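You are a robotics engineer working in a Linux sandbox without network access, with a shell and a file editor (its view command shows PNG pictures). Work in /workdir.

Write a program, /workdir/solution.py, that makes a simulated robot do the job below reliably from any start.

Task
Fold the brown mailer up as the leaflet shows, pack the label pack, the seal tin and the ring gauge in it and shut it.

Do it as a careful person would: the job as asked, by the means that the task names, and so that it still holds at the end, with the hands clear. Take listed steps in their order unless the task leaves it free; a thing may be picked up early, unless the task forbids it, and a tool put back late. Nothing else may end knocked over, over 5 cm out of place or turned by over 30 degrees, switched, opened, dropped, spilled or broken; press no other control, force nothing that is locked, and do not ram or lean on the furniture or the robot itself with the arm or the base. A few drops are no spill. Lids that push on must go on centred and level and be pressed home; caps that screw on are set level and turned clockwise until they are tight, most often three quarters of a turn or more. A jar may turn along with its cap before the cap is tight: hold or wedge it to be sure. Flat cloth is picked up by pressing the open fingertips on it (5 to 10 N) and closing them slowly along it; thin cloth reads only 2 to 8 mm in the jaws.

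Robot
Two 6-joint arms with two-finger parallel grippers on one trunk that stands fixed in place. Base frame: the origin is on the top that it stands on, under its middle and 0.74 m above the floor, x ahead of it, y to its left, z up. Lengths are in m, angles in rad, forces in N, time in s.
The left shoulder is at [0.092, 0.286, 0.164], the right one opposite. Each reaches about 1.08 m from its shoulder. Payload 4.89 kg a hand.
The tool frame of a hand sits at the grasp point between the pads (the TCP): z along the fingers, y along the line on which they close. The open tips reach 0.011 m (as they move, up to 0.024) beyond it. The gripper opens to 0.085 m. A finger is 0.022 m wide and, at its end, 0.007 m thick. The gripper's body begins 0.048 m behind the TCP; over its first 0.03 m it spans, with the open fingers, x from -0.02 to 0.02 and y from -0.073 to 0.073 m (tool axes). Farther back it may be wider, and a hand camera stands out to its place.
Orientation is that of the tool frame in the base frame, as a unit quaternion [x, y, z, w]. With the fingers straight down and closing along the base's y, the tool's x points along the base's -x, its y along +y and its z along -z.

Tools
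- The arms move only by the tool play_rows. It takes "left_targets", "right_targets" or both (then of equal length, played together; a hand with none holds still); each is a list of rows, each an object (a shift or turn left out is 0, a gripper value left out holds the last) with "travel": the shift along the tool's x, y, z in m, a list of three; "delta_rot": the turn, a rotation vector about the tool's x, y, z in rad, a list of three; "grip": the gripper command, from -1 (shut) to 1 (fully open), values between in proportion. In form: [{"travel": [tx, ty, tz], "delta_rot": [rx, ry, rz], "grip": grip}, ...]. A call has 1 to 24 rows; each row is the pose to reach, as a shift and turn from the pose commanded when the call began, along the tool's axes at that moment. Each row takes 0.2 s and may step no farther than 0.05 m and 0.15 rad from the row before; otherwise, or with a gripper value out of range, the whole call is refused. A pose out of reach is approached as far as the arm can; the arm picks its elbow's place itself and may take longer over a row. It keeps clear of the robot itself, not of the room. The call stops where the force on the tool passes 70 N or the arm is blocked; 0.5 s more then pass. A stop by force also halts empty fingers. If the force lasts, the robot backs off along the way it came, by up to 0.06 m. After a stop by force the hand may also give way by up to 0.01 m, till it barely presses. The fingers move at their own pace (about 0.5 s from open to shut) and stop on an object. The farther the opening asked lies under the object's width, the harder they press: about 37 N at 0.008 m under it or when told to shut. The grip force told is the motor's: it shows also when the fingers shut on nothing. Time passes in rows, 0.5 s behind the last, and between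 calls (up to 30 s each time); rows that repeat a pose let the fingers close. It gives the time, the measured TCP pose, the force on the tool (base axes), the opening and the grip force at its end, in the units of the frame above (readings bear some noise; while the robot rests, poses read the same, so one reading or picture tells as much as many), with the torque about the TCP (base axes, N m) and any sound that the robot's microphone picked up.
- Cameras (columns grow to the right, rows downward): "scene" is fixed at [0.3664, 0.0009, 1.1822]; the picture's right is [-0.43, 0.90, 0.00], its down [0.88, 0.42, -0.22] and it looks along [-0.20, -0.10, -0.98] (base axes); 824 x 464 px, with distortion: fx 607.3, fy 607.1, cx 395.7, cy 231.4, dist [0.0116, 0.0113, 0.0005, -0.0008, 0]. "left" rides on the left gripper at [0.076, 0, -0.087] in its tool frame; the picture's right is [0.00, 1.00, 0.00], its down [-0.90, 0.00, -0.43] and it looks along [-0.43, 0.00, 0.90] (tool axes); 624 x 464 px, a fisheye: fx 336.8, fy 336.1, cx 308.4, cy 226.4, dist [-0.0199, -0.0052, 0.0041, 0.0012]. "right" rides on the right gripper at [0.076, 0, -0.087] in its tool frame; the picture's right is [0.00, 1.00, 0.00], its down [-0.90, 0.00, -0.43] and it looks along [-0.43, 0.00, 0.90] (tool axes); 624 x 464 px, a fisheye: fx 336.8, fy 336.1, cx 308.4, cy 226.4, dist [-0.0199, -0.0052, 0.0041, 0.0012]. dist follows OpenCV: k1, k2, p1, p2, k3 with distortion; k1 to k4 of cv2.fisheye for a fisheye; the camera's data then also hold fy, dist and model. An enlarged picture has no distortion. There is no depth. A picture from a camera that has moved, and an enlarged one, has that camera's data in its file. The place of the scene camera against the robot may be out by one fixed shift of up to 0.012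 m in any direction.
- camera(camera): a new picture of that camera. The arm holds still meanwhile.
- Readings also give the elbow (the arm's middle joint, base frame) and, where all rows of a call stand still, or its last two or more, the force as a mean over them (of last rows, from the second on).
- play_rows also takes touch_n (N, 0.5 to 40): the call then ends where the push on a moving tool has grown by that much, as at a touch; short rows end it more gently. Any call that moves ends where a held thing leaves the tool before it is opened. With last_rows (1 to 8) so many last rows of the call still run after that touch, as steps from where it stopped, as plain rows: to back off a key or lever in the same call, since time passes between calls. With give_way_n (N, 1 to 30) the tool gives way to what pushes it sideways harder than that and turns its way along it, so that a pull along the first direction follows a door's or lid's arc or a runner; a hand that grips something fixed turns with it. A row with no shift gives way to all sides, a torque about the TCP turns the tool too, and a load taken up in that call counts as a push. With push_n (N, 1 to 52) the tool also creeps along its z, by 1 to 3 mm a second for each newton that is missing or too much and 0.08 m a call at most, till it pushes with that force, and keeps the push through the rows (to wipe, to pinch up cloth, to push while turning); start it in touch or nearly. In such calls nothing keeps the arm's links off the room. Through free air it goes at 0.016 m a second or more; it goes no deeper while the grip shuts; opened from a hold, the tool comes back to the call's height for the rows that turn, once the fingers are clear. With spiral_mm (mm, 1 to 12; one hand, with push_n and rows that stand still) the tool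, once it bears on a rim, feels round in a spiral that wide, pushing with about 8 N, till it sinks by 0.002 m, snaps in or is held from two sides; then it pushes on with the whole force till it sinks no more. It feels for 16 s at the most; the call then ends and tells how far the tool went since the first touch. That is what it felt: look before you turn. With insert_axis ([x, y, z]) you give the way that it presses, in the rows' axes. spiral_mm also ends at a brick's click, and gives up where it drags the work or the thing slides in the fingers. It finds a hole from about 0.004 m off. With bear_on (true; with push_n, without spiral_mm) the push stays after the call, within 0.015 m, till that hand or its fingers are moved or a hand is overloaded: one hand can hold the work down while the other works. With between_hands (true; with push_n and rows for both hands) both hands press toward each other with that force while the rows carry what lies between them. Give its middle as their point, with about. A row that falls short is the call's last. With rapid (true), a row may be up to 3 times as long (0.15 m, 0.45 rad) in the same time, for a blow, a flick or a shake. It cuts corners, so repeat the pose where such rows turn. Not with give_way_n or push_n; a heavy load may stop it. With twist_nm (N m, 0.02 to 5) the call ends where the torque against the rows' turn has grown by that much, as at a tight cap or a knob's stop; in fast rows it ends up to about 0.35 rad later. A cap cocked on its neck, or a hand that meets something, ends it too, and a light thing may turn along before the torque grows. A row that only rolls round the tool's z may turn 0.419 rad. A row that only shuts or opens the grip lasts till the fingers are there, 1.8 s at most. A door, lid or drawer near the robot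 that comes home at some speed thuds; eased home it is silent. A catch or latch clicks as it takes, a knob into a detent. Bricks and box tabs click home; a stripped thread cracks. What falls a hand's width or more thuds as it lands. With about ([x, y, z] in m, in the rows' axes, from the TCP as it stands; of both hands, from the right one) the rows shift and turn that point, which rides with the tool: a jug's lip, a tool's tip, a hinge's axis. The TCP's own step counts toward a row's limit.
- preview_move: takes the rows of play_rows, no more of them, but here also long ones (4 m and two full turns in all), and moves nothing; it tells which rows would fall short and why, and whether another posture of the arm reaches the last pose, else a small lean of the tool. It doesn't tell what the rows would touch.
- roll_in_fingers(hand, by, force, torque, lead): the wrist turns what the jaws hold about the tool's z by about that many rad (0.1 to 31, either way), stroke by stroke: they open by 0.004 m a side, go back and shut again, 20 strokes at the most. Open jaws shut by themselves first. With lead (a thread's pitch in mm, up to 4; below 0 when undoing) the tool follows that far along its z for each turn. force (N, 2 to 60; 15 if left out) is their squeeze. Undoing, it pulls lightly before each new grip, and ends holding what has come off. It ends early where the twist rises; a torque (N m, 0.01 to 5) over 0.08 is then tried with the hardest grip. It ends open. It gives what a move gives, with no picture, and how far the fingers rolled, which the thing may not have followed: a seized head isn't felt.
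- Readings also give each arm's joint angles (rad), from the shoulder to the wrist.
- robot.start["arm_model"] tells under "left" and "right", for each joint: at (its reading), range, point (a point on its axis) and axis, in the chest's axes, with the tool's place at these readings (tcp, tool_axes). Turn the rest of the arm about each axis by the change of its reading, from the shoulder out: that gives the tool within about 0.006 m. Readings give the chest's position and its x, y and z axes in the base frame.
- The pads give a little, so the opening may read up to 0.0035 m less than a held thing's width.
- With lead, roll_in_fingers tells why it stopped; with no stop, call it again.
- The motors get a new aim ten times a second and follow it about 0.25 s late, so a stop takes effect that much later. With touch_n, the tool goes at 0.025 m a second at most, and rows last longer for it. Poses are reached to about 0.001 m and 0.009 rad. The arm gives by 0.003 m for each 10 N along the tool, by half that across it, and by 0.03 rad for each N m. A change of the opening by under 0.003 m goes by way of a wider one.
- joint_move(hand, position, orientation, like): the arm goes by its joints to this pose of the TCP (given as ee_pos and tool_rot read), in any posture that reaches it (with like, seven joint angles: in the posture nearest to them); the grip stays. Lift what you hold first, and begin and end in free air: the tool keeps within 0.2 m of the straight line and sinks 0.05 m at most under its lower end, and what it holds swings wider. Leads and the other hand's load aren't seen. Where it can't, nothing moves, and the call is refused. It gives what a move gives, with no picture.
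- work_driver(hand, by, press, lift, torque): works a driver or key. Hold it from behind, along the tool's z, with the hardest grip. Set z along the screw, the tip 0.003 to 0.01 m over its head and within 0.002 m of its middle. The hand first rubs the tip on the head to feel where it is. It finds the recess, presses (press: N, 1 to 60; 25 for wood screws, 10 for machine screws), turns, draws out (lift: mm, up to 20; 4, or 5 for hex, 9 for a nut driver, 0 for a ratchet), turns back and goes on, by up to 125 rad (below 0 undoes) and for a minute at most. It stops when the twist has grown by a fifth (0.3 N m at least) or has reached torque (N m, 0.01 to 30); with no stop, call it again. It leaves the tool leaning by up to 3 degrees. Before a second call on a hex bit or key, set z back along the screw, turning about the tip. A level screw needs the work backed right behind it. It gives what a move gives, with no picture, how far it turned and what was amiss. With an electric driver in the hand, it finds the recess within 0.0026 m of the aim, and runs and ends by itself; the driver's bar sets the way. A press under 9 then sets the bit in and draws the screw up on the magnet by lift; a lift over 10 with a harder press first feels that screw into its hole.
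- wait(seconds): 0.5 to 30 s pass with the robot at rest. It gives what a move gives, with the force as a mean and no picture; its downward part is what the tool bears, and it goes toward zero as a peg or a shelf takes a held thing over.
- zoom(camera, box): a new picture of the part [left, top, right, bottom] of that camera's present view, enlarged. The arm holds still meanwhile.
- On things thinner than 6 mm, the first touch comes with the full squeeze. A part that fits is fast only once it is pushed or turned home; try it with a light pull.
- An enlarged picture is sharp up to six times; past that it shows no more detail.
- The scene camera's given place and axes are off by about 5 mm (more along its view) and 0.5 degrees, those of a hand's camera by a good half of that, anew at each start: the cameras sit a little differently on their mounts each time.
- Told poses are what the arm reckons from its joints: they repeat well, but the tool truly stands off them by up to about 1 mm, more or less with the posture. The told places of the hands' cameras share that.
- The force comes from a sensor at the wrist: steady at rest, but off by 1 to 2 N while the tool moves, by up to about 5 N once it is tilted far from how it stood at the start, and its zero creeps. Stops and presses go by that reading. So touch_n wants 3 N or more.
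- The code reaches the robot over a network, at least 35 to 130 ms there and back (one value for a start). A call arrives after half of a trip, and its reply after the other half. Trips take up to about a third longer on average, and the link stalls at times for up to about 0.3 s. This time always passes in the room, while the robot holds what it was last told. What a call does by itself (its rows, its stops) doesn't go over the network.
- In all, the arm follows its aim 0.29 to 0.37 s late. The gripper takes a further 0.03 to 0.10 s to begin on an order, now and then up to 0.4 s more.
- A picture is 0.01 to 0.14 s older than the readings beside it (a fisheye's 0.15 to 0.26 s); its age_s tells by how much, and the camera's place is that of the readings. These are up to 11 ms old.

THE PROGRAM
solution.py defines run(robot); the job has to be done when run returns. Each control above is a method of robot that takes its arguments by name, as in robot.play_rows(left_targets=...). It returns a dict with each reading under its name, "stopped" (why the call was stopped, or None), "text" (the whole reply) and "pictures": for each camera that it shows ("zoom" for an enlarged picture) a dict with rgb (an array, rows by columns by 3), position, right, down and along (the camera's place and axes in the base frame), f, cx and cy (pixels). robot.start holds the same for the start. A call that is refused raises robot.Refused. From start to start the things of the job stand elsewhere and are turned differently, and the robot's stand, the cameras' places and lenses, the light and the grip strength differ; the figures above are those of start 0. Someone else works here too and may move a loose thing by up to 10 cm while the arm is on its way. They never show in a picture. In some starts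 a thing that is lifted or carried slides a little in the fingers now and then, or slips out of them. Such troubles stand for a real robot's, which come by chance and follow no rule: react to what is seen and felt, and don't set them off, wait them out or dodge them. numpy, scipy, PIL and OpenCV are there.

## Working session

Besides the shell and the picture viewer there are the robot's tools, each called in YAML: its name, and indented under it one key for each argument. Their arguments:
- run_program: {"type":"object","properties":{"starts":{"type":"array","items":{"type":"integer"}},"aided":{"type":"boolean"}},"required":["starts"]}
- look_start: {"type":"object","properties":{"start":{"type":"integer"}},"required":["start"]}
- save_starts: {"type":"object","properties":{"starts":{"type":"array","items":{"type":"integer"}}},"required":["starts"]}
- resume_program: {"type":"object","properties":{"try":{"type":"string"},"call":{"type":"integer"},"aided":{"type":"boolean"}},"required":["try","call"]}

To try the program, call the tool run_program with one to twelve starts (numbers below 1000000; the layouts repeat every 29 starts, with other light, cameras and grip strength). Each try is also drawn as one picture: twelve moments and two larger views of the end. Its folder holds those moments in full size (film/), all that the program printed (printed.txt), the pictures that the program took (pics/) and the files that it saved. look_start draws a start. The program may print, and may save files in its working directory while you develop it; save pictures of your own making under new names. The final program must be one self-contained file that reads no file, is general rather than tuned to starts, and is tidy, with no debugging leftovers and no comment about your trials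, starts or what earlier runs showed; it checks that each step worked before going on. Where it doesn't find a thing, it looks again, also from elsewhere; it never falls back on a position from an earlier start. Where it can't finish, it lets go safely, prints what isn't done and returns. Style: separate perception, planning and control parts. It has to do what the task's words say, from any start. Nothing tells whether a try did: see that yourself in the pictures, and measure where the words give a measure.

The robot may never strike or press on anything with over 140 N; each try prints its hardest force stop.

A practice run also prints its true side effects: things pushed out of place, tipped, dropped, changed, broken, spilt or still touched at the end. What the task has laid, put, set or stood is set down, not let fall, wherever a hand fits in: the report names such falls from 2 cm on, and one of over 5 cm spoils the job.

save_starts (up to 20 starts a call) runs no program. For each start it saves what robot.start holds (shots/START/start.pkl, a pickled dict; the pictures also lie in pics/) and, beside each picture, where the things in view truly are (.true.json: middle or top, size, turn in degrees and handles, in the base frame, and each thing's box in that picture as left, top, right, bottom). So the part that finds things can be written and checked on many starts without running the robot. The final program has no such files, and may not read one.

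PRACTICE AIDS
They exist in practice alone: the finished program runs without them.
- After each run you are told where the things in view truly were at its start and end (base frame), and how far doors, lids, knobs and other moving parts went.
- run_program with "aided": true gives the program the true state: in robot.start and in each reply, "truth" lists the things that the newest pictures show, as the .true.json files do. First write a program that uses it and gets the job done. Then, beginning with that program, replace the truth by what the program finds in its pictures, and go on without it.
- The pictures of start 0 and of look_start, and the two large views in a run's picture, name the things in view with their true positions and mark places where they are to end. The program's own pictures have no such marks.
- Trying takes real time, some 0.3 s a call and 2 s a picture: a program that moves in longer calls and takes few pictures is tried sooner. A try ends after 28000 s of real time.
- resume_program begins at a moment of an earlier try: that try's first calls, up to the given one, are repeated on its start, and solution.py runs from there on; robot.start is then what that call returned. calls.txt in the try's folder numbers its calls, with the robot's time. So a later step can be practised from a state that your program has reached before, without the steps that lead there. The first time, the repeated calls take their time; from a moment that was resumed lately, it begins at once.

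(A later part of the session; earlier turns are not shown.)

View /workdir/view/ov0.png

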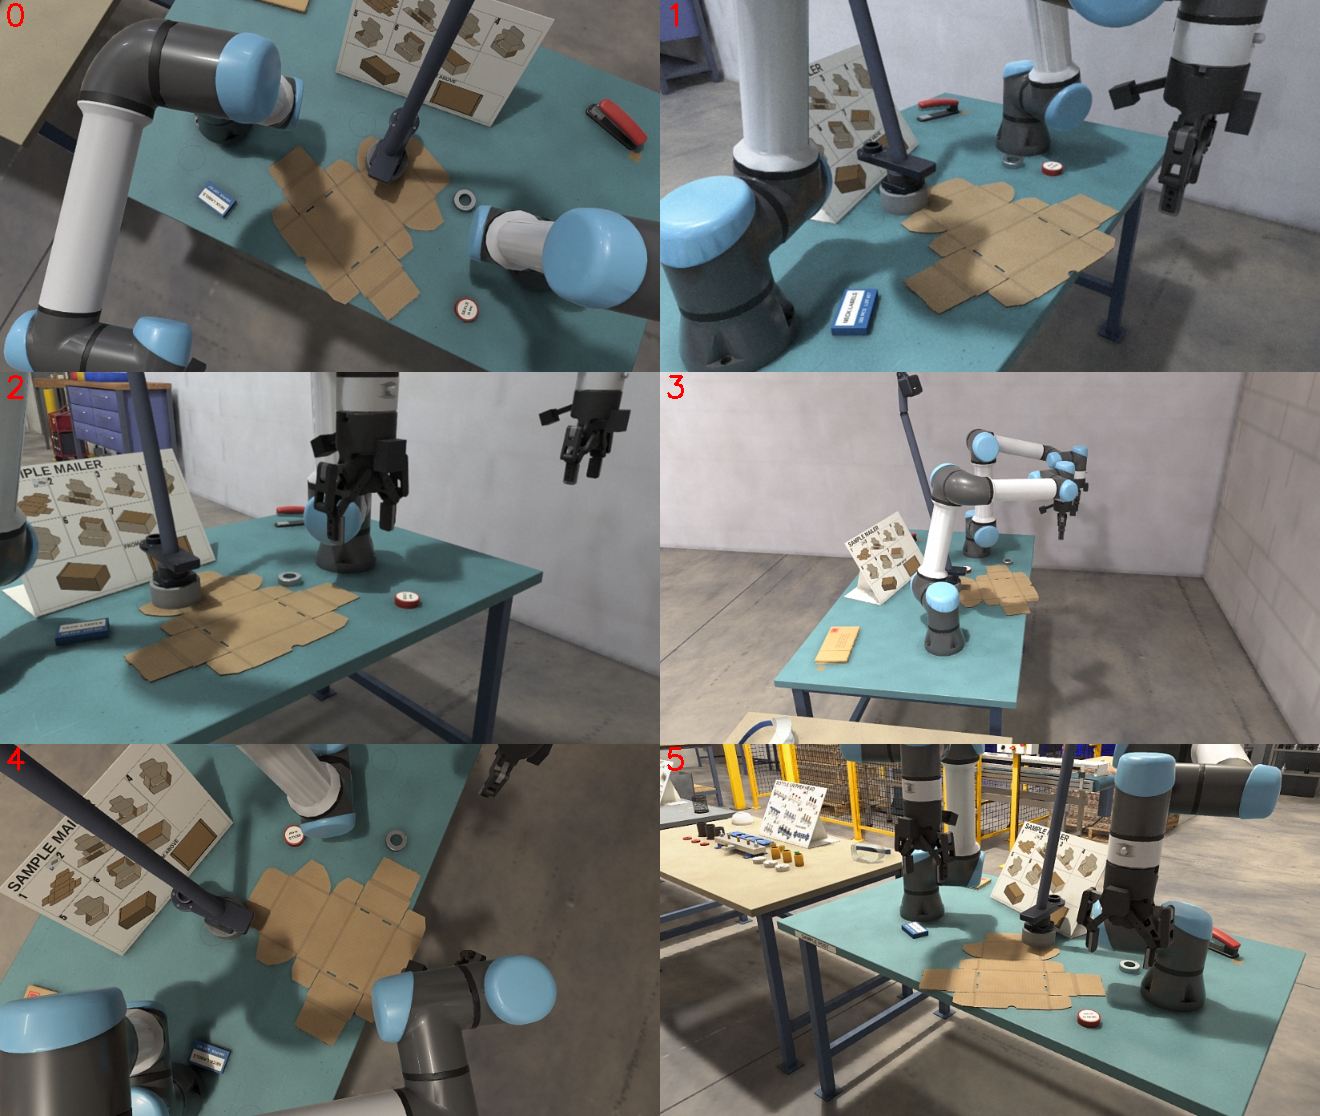

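View /workdir/view/ov1.png

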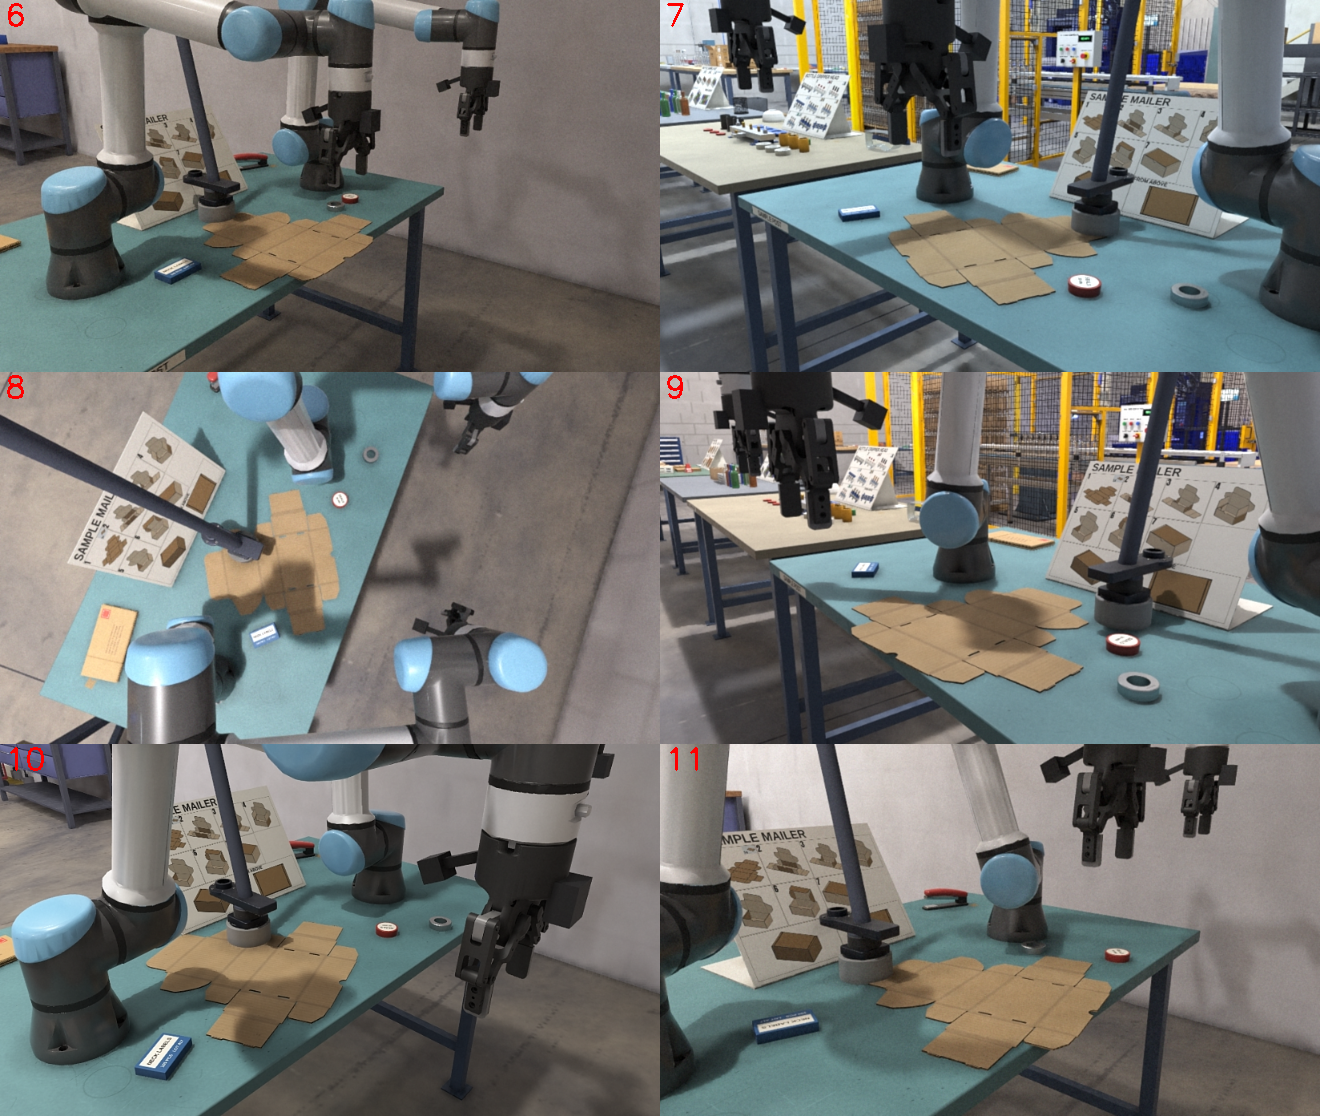

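View /workdir/view/ov2.png

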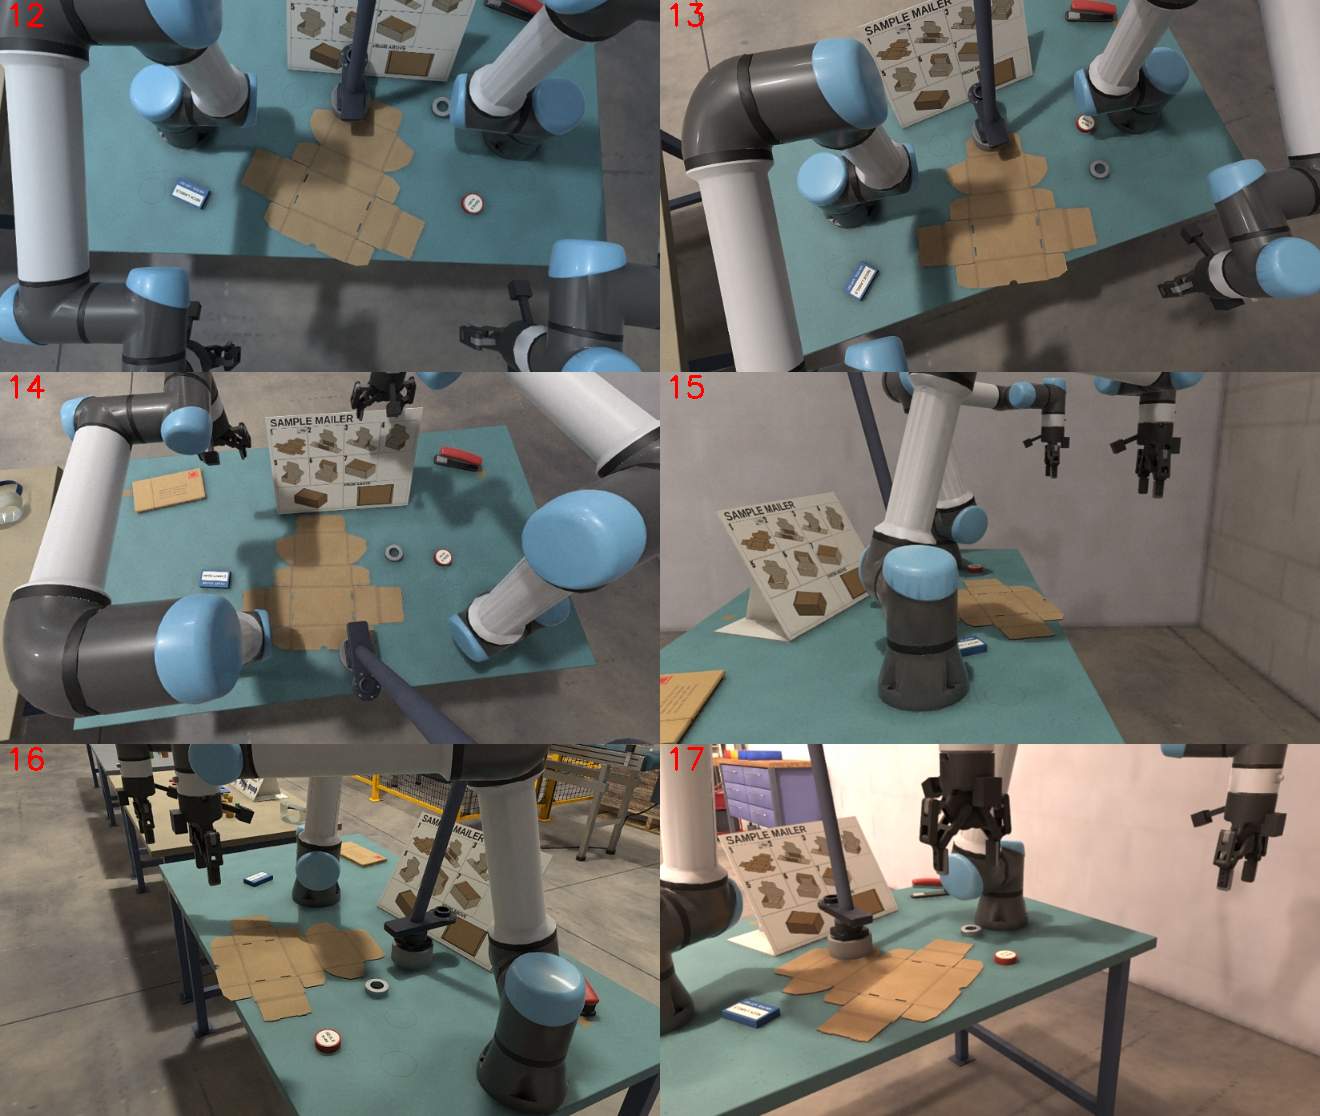

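View /workdir/view/ov3.png

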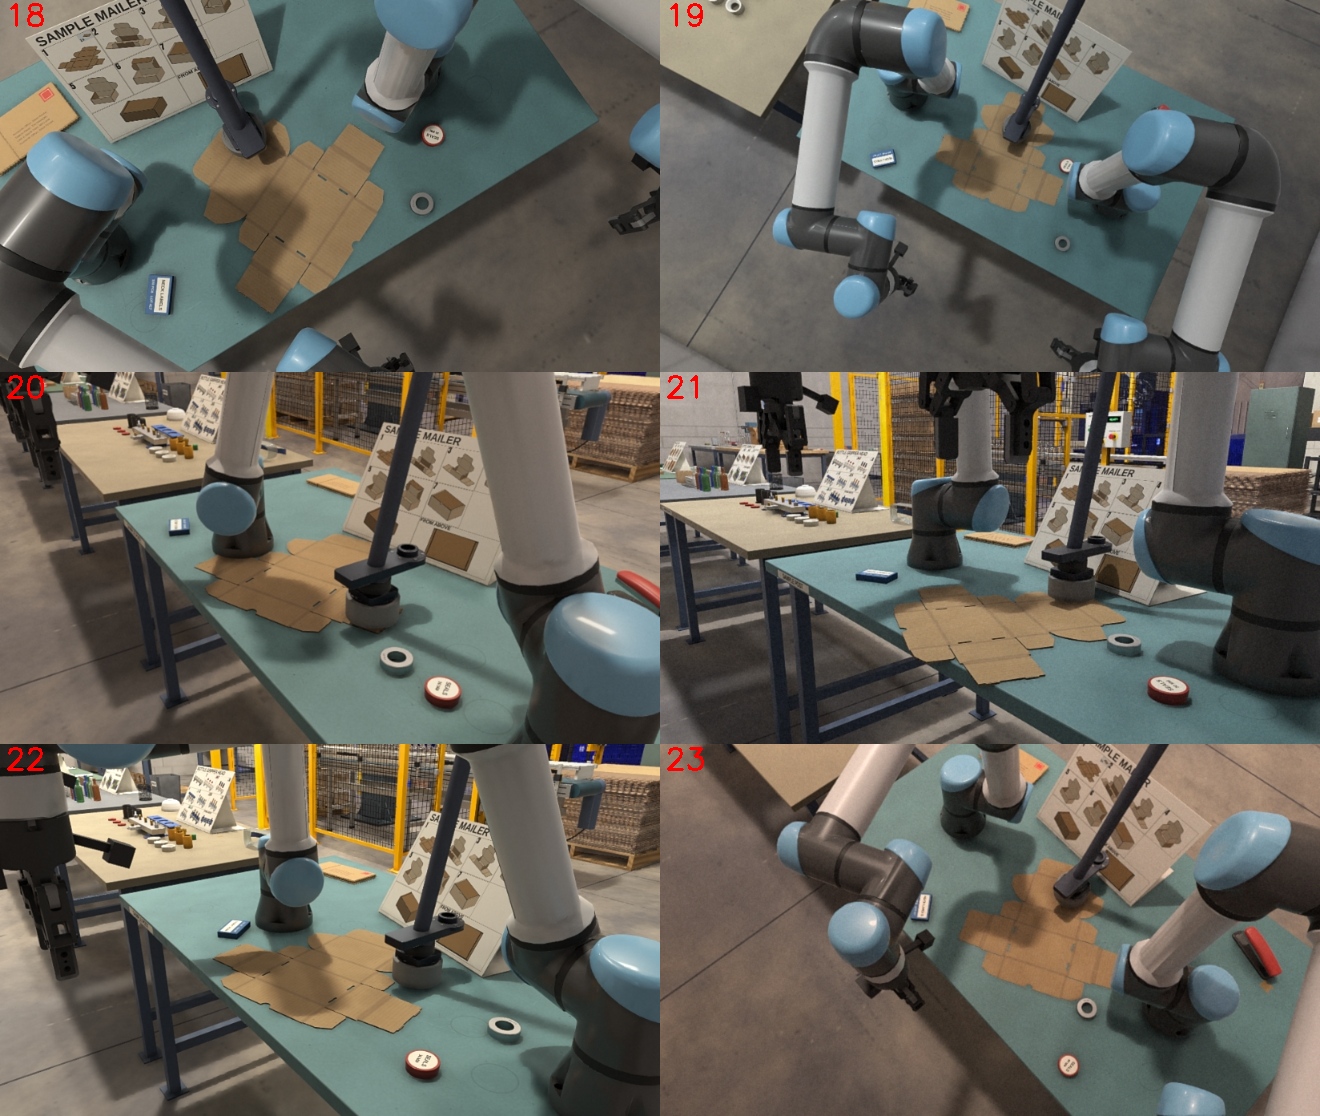

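View /workdir/view/ov4.png

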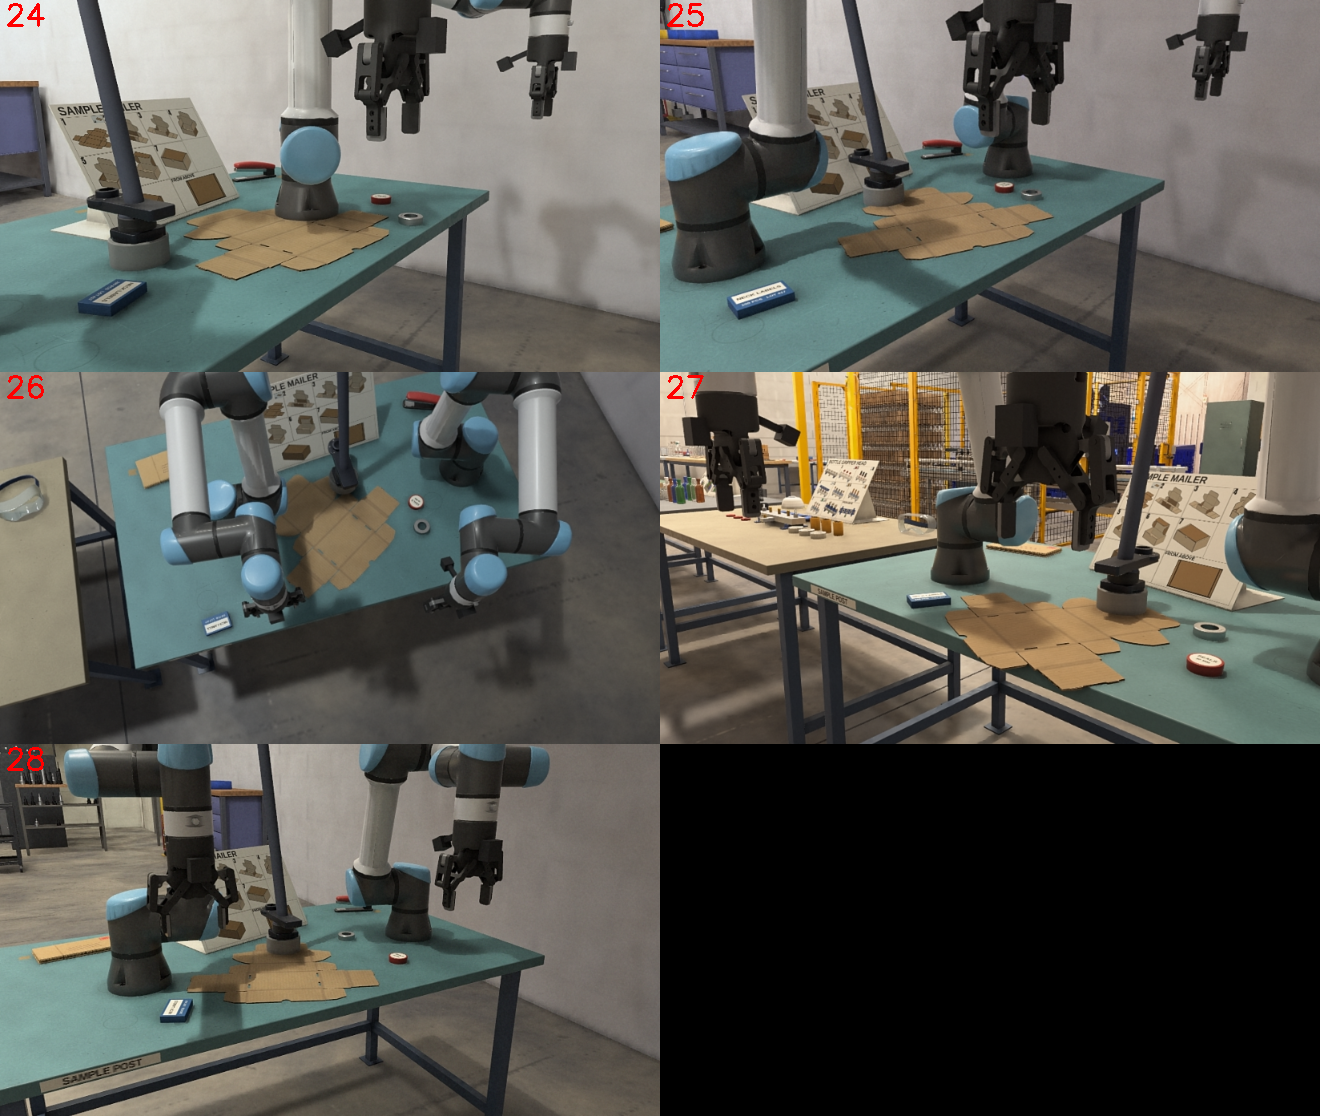

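```bash
cd /workdir; cat > solution.py <<'E'
import numpy as np, json
from PIL import Image
def run(robot):
    s=robot.start
    print(json.dumps(s.get('truth'),indent=None))
    boxes={'a':[325,40,535,180],'b':[330,60,430,120],'c':[400,50,530,120],'d':[335,100,435,180],'e':[410,95,525,175],'f':[290,170,520,360]}
    for k,b in boxes.items():
        r=robot.zoom(camera='scene',box=b)
        print(k,r['pictures']['zoom']['rgb'].shape)
        print(r['text'])
    print(json.dumps(r.get('truth'),indent=None))
    print([m for m in dir(robot) if not m.startswith('_')])
E
```

```text
(no output)
```

run_program:
  starts: [14]
  aided: true

```text
start 14: the program ran to its end; ended at 1 s after 6 calls; force stops 0; side effects: none; picture: runs/004_start14/film.png
truly, at the start (base frame, m): brown mailer middle [0.146, 0.078, 0.002], turned -95.0 degrees; label pack middle [0.26, 0.385, 0.008], turned -99.0 degrees; brown mailer inside top [0.15, 0.077, 0.003], turned -95.0 degrees; seal tin middle [0.25, -0.303, 0.008], turned 126.0 degrees; ring gauge middle [0.281, -0.157, 0.008], turned -21.0 degrees; leaflet middle [0.544, -0.027, 0.133], turned -92.0 degrees; brown mailer left lid wing middle [0.334, 0.167, 0.002], turned to 0.0 degrees (shut 90.0, open 0.0); brown mailer tuck flap middle [0.408, 0.053, 0.002], turned to -0.0 degrees (shut 90.0, open 0.0); bundle of envelopes middle [0.58, 0.53, 0.007], turned -82.0 degrees; brown mailer left back ear middle [0.245, 0.184, 0.002], turned to 0.0 degrees (shut 90.0, open 0.0); brown mailer right lid wing middle [0.313, -0.046, 0.002], turned to 0.0 degrees (shut 90.0, open 0.0); brown mailer lid middle [0.323, 0.061, 0.002], turned to -0.0 degrees (shut 90.0, open 0.0); stapler arm middle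 [0.579, -0.431, 0.041], turned to -0.0 degrees (shut 0.0, open 9.0); brown mailer left inner wall middle [0.165, 0.277, 0.002], turned to 0.0 degrees (shut 90.0, open 0.0); brown mailer left wall top middle [0.161, 0.241, 0.002], turned to 0.0 degrees (shut 90.0, open 0.0); brown mailer back wall middle [0.236, 0.069, 0.002], turned to -0.0 degrees (shut 90.0, open 0.0)
truly, at the end (base frame, m): brown mailer middle [0.146, 0.078, 0.002], turned -95.0 degrees; label pack middle [0.26, 0.385, 0.008], turned -99.0 degrees; brown mailer inside top [0.15, 0.077, 0.003], turned -95.0 degrees; seal tin middle [0.25, -0.303, 0.008], turned 126.0 degrees; ring gauge middle [0.281, -0.157, 0.008], turned -21.0 degrees; leaflet middle [0.544, -0.027, 0.133], turned -92.0 degrees; brown mailer left lid wing middle [0.334, 0.167, 0.002], turned to 0.0 degrees (shut 90.0, open 0.0); brown mailer tuck flap middle [0.408, 0.053, 0.002], turned to -0.0 degrees (shut 90.0, open 0.0); bundle of envelopes middle [0.58, 0.53, 0.007], turned -82.0 degrees; brown mailer left back ear middle [0.245, 0.184, 0.002], turned to 0.0 degrees (shut 90.0, open 0.0); brown mailer right lid wing middle [0.313, -0.046, 0.002], turned to 0.0 degrees (shut 90.0, open 0.0); brown mailer lid middle [0.323, 0.061, 0.002], turned to -0.0 degrees (shut 90.0, open 0.0); stapler arm middle [0.579, -0.431, 0.041], turned to -0.0 degrees (shut 0.0, open 9.0); brown mailer left inner wall middle [0.165, 0.277, 0.002], turned to 0.0 degrees (shut 90.0, open 0.0); brown mailer left wall top middle [0.161, 0.241, 0.002], turned to 0.0 degrees (shut 90.0, open 0.0); brown mailer back wall middle [0.236, 0.069, 0.002], turned to -0.0 degrees (shut 90.0, open 0.0)
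truly, parts that move: brown mailer left lid wing turns from 90 (shut) to 0 (open) degrees: 0 at the start, 0 to 0 on the way, 0 at the end; brown mailer tuck flap turns from 90 (shut) to 0 (open) degrees: -0 at the start, -0 to -0 on the way, -0 at the end; brown mailer left back ear turns from 90 (shut) to 0 (open) degrees: 0 at the start, 0 to 0 on the way, 0 at the end; brown mailer right lid wing turns from 90 (shut) to 0 (open) degrees: 0 at the start, 0 to 0 on the way, 0 at the end; brown mailer lid turns from 90 (shut) to 0 (open) degrees: -0 at the start, -0 to -0 on the way, -0 at the end; stapler arm turns from 0 (shut) to 9 (open) degrees: -0 at the start, -0 to -0 on the way, -0 at the end; brown mailer left inner wall turns from 90 (shut) to 0 (open) degrees: 0 at the start, 0 to 0 on the way, 0 at the end; brown mailer left wall top turns from 90 (shut) to 0 (open) degrees: 0 at the start, 0 to 0 on the way, 0 at the end
 0.086], "yaw": -95.0}, {"name": "seal tin", "centre": [0.25, -0.303, 0.008], "size": [0.052, 0.052, 0.016], "yaw": 126.0, "tilt": 0, "foot_top_z": [0.0, 0.016]}, {"name": "ring gauge", "centre": [0.281, -0.157, 0.008], "size": [0.053, 0.053, 0.016], "yaw": -21.0, "tilt": 0, "foot_top_z": [0.0, 0.016]}, {"name": "leaflet", "centre": [0.544, -0.027, 0.133], "size": [0.42, 0.193, 0.265], "yaw": -92.0, "tilt": 0, "foot_top_z": [0.0, 0.265]}, {"name": "brown mailer left lid wing", "centre": [0.334, 0.167, 0.002], "handles": [[0.347, 0.191, 0.002]], "moves": "turns", "axis": [1.0, -0.09, 0.0], "pivot": [0.33, 0.143, 0.002], "now": 0.0, "shut_open": [90.0, 0.0]}, {"name": "brown mailer tuck flap", "centre": [0.408, 0.053, 0.002], "handles": [[0.43, 0.051, 0.002]], "moves": "turns", "axis": [-0.09, -1.0, 0.0], "pivot": [0.378, 0.056, 0.002], "now":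 -0.0, "shut_open": [90.0, 0.0]}, {"name": "bundle of envelopes", "centre": [0.58, 0.53, 0.007], "size": [0.224, 0.114, 0.014], "yaw": -82.0, "tilt": 0, "foot_top_z": [0.0, 0.014]}, {"name": "brown mailer left back ear", "centre": [0.245, 0.184, 0.002], "handles": [[0.243, 0.204, 0.002]], "moves": "turns", "axis": [1.0, -0.09, 0.0], "pivot": [0.245, 0.159, 0.002], "now": 0.0, "shut_open": [90.0, 0.0]}, {"name": "brown mailer right lid wing", "centre": [0.313, -0.046, 0.002], "handles": [[0.322, -0.072, 0.002]], "moves": "turns", "axis": [-1.0, 0.09, 0.0], "pivot": [0.314, -0.021, 0.002], "now": 0.0, "shut_open": [90.0, 0.0]}, {"name": "brown mailer lid", "centre": [0.323, 0.061, 0.002], "moves": "turns", "axis": [-0.09, -1.0, 0.0], "pivot": [0.269, 0.066, 0.002], "now": -0.0, "shut_open": [90.0, 0.0]}, {"name": "stapler arm", "centre": [0.579, -0.431, 0.041], "handles": [[0.594, -0.393, 0.056]], "moves": "turns", "axis": [-0.94, 0.34, 0.0], "pivot": [0.56, -0.486, 0.024], "now": -0.0, "shut_open": [0.0, 9.0]}, {"name": "brown mailer left inner wall", "centre": [0.165, 0.277, 0.002], "handles": [[0.167, 0.302, 0.002]], "moves": "turns", "axis": [1.0, -0.09, 0.0], "pivot": [0.162, 0.244, 0.002], "now": 0.0, "shut_open": [90.0, 0.0]}, {"name": "brown mailer left wall top", "centre": [0.161, 0.241, 0.002], "moves": "turns", "axis": [1.0, -0.09, 0.0], "pivot": [0.161, 0.237, 0.002], "now": 0.0, "shut_open": [90.0, 0.0]}, {"name": "brown mailer back wall", "centre": [0.236, 0.069, 0.002], "moves": "turns", "axis": [-0.09, -1.0, 0.0], "pivot": [0.202, 0.072, 0.002], "now": -0.0, "shut_open": [90.0, 0.0]}]
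['Refused', 'start']
```

```bash
cd /workdir; ls -R runs/004_start14; cat runs/004_start14/calls.txt; python3 -c "
import cv2,glob
for f in sorted(glob.glob('runs/004_start14/pics/*.png')): print(f,cv2.imread(f).shape)"
```

```text
runs/004_start14:
calls.txt
film
film.png
pics
printed.txt
solution.py

runs/004_start14/film:
00_0s.png
01_0s.png
02_0s.png
03_0s.png
04_0s.png
05_0s.png
06_1s.png
07_1s.png
08_1s.png
09_1s.png
10_1s.png
11_1s.png

runs/004_start14/pics:
000_left.json
000_left.png
000_right.json
000_right.png
000_scene.json
000_scene.png
001_zoom.json
001_zoom.png
002_zoom.json
002_zoom.png
003_zoom.json
003_zoom.png
004_zoom.json
004_zoom.png
005_zoom.json
005_zoom.png
006_zoom.json
006_zoom.png
1 0.1 s zoom
2 0.2 s zoom
3 0.3 s zoom
4 0.4 s zoom
5 0.5 s zoom
6 0.6 s zoom
runs/004_start14/pics/000_left.png (464, 624, 3)
runs/004_start14/pics/000_right.png (464, 624, 3)
runs/004_start14/pics/000_scene.png (464, 824, 3)
runs/004_start14/pics/001_zoom.png (460, 824, 3)
runs/004_start14/pics/002_zoom.png (460, 824, 3)
runs/004_start14/pics/003_zoom.png (460, 824, 3)
runs/004_start14/pics/004_zoom.png (460, 824, 3)
runs/004_start14/pics/005_zoom.png (460, 824, 3)
runs/004_start14/pics/006_zoom.png (460, 824, 3)
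```

```bash
cd /workdir; cat > dev/m.py <<'E'
#!/usr/bin/env python3
"""montage: m.py out cols width files..."""
import sys, cv2, numpy as np, os
out,cols,w=sys.argv[1],int(sys.argv[2]),int(sys.argv[3])
ims=[]
for f in sys.argv[4:]:
    im=cv2.imread(f); h=int(im.shape[0]*w/im.shape[1])
    im=cv2.resize(im,(w,h),interpolation=cv2.INTER_AREA if w<im.shape[1] else cv2.INTER_CUBIC)
    cv2.putText(im,os.path.basename(f)[:-4],(4,16),0,0.5,(0,0,0),3);cv2.putText(im,os.path.basename(f)[:-4],(4,16),0,0.5,(0,255,255),1)
    ims.append(im)
rows=[]
for i in range(0,len(ims),cols):
    r=ims[i:i+cols]; H=max(x.shape[0] for x in r)
    r=[np.pad(x,((0,H-x.shape[0]),(0,0),(0,0))) for x in r]
    while len(r)<cols: r.append(r[0]*0)
    rows.append(np.hstack(r))
cv2.imwrite(out,np.vstack(rows))
E
chmod +x dev/m.py; dev/m.py view/a.png 2 824 runs/004_start14/pics/00[2-5]_zoom.png
```

```text
(no output)
```

View /workdir/view/a.png

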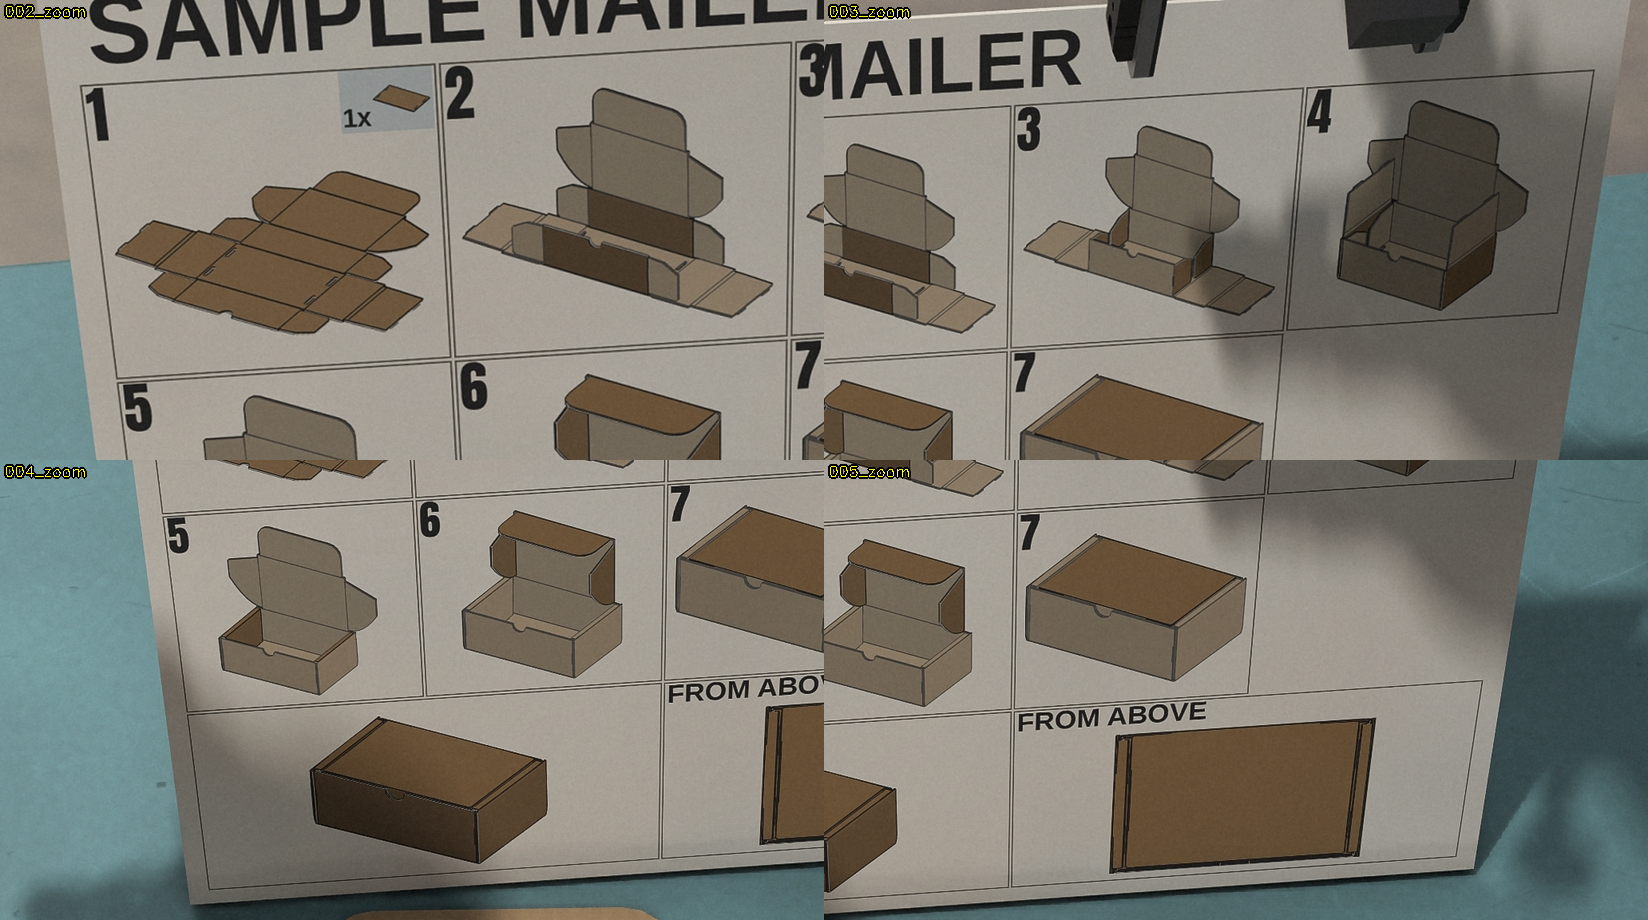

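View /workdir/runs/004_start14/film.png

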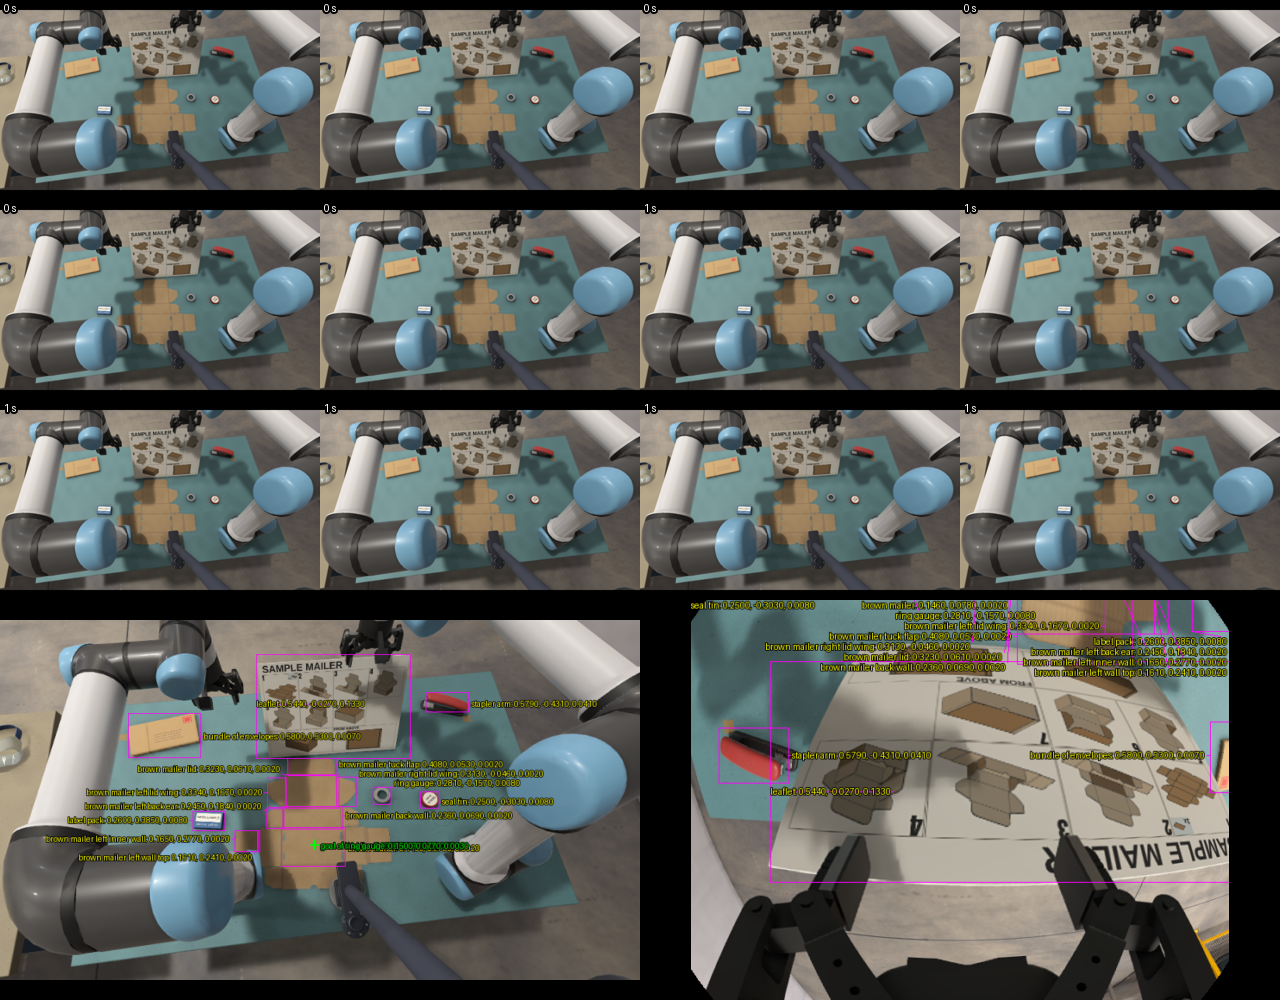

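```bash
cd /workdir; cat > dev/geom.py <<'E'
import json, numpy as np, glob, collections
D=collections.defaultdict(lambda: collections.defaultdict(list))
O=collections.defaultdict(list)
for s in range(29):
    T={}
    for c in('scene','left','right'):
        for t in json.load(open(f'shots/{s}/pics/000_{c}.true.json'))['things']: T[t['name']]=t
    m=T['brown mailer']; a=np.radians(m['yaw']); c=np.array(m['centre'][:2])
    R=np.array([[np.cos(a),-np.sin(a)],[np.sin(a),np.cos(a)]])
    for n,t in T.items():
        if n.startswith('brown mailer '):
            for k in('centre','pivot','top'):
                if k in t: D[n][k].append(R.T@(np.array(t[k][:2])-c))
            if 'handles' in t: D[n]['h'].append(R.T@(np.array(t['handles'][0][:2])-c))
            if 'axis' in t: D[n]['axis'].append(R.T@(np.array(t['axis'][:2])))
        elif n not in('brown mailer','label pack','seal tin','ring gauge'):
            O[n].append((s,t.get('centre'),t.get('size'),t.get('yaw')))
for n in sorted(D):
    print(n,len(D[n].get('centre',[])),{k:np.round(np.mean(v,0)*(1 if k=='axis' else 1000),1).tolist() for k,v in D[n].items()})
for n in O:
    print(n)
    for o in O[n]: print('   ',o)
E
python3 dev/geom.py
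```

```text
brown mailer back wall 8 {'centre': [0.1, 89.8], 'pivot': [0.0, 56.1], 'axis': [1.0, 0.0]}
brown mailer front wall 23 {'centre': [0.1, -89.8], 'pivot': [0.2, -56.6], 'axis': [-1.0, 0.0]}
brown mailer inside 0 {'top': [0.1, 3.9]}
brown mailer left back ear 9 {'centre': [-114.9, 88.7], 'pivot': [-89.6, 90.8], 'h': [-134.2, 84.9], 'axis': [0.0, 1.0]}
brown mailer left front ear 22 {'centre': [-114.9, -88.7], 'pivot': [-89.7, -90.8], 'h': [-134.3, -84.8], 'axis': [0.0, 1.0]}
brown mailer left inner wall 20 {'centre': [-199.9, -0.1], 'pivot': [-166.9, -0.0], 'h': [-225.1, -0.1], 'axis': [0.0, 1.0]}
brown mailer left lid wing 1 {'centre': [-105.0, 179.5], 'pivot': [-80.8, 177.6], 'h': [-130.1, 190.4], 'axis': [0.0, 1.0]}
brown mailer left outer wall 19 {'centre': [-126.8, -0.1], 'pivot': [-93.2, -0.1], 'axis': [0.0, 1.0]}
brown mailer left wall top 20 {'centre': [-163.8, -0.0], 'pivot': [-160.1, -0.2], 'axis': [0.0, 1.0]}
brown mailer lid 1 {'centre': [1.5, 177.8], 'pivot': [1.2, 123.6], 'axis': [1.0, -0.0]}
brown mailer right back ear 5 {'centre': [115.5, 88.5], 'pivot': [90.1, 90.7], 'h': [134.7, 84.6], 'axis': [-0.0, -1.0]}
brown mailer right front ear 21 {'centre': [115.2, -88.9], 'pivot': [90.0, -91.0], 'h': [134.4, -85.0], 'axis': [-0.0, -1.0]}
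brown mailer right inner wall 13 {'centre': [200.2, -0.2], 'pivot': [167.3, -0.2], 'h': [225.5, -0.2], 'axis': [-0.0, -1.0]}
brown mailer right lid wing 1 {'centre': [109.0, 177.2], 'pivot': [84.0, 176.0], 'h': [134.1, 188.4], 'axis': [-0.0, -1.0]}
brown mailer right outer wall 14 {'centre': [127.1, -0.1], 'pivot': [93.6, -0.3], 'axis': [-0.0, -1.0]}
brown mailer right wall top 14 {'centre': [164.0, -0.4], 'pivot': [160.5, -0.3], 'axis': [-0.0, -1.0]}
brown mailer tuck flap 1 {'centre': [2.1, 263.2], 'pivot': [1.7, 233.0], 'h': [2.1, 285.3], 'axis': [1.0, -0.0]}
leaflet
    (14, [0.544, -0.027, 0.133], [0.42, 0.193, 0.265], -92.0)
bundle of envelopes
    (14, [0.58, 0.53, 0.007], [0.224, 0.114, 0.014], -82.0)
stapler arm
    (14, [0.579, -0.431, 0.041], None, None)
```

View /workdir/runs/004_start14/pics/006_zoom.png

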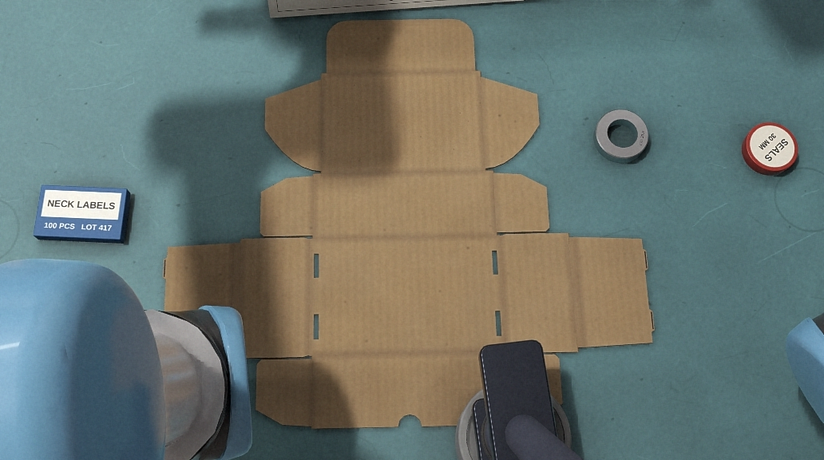

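```bash
cd /workdir; cat > dev/cam.py <<'E'
import numpy as np, cv2, json
def load(path):
    p=json.load(open(path[:-4]+'.json')); p['rgb']=cv2.imread(path)[:,:,::-1].copy(); return p
def project(p,P):
    P=np.asarray(P,float); d=P-np.asarray(p['position'])
    x=d@np.asarray(p['right']); y=d@np.asarray(p['down']); z=d@np.asarray(p['along'])
    f=p['f']; fy=p.get('fy',f); k=p.get('dist'); m=p.get('model')
    if m=='fisheye':
        r=np.hypot(x,y); th=np.arctan2(r,z); t2=th*th
        td=th*(1+k[0]*t2+k[1]*t2**2+k[2]*t2**3+k[3]*t2**4); s=td/np.maximum(r,1e-9)
        u,v=x*s,y*s
    else:
        u,v=x/z,y/z
        if k is not None:
            r2=u*u+v*v; g=1+k[0]*r2+k[1]*r2*r2+k[4]*r2**3
            u,v=u*g+2*k[2]*u*v+k[3]*(r2+2*u*u), v*g+k[2]*(r2+2*v*v)+2*k[3]*u*v
    return np.stack([f*u+p['cx'],fy*v+p['cy']],-1)
def rect(p,c,yaw,xr,yr,res,z=0.003):
    xs=np.arange(xr[0],xr[1],res); ys=np.arange(yr[1],yr[0],-res)
    X,Y=np.meshgrid(xs,ys); a=np.radians(yaw)
    P=np.stack([c[0]+np.cos(a)*X-np.sin(a)*Y,c[1]+np.sin(a)*X+np.cos(a)*Y,X*0+z],-1)
    uv=project(p,P).astype(np.float32)
    return cv2.remap(p['rgb'],uv[...,0],uv[...,1],cv2.INTER_CUBIC)
E
cat runs/004_start14/pics/006_zoom.json; python3 - <<'E'
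import sys; sys.path.insert(0,'dev')
from cam import *
p=load('runs/004_start14/pics/006_zoom.png')
im=rect(p,[0.146,0.078],-95.5,(-0.26,0.26),(-0.15,0.31),0.0004)[:,:,::-1].copy()
for x in range(-250,251,50):
    u=int((x+260)/0.4); cv2.line(im,(u,0),(u,12),(0,255,255),1); cv2.putText(im,str(x),(u-10,25),0,0.4,(0,255,255))
for y in range(-150,301,50):
    v=int((310-y)/0.4); cv2.line(im,(0,v),(12,v),(0,255,255),1); cv2.putText(im,str(y),(14,v+4),0,0.4,(0,255,255))
cv2.imwrite('view/a.png',im)
E
```

```text
{"position": [-0.0596, 0.1267, 0.9807], "right": [-0.1175, -0.9931, 0.0], "down": [-0.9324, 0.1104, -0.3441], "along": [0.3417, -0.0404, -0.9389], "f": 1034.9, "cx": 389.3, "cy": 148.7, "age_s": 0.088}
```

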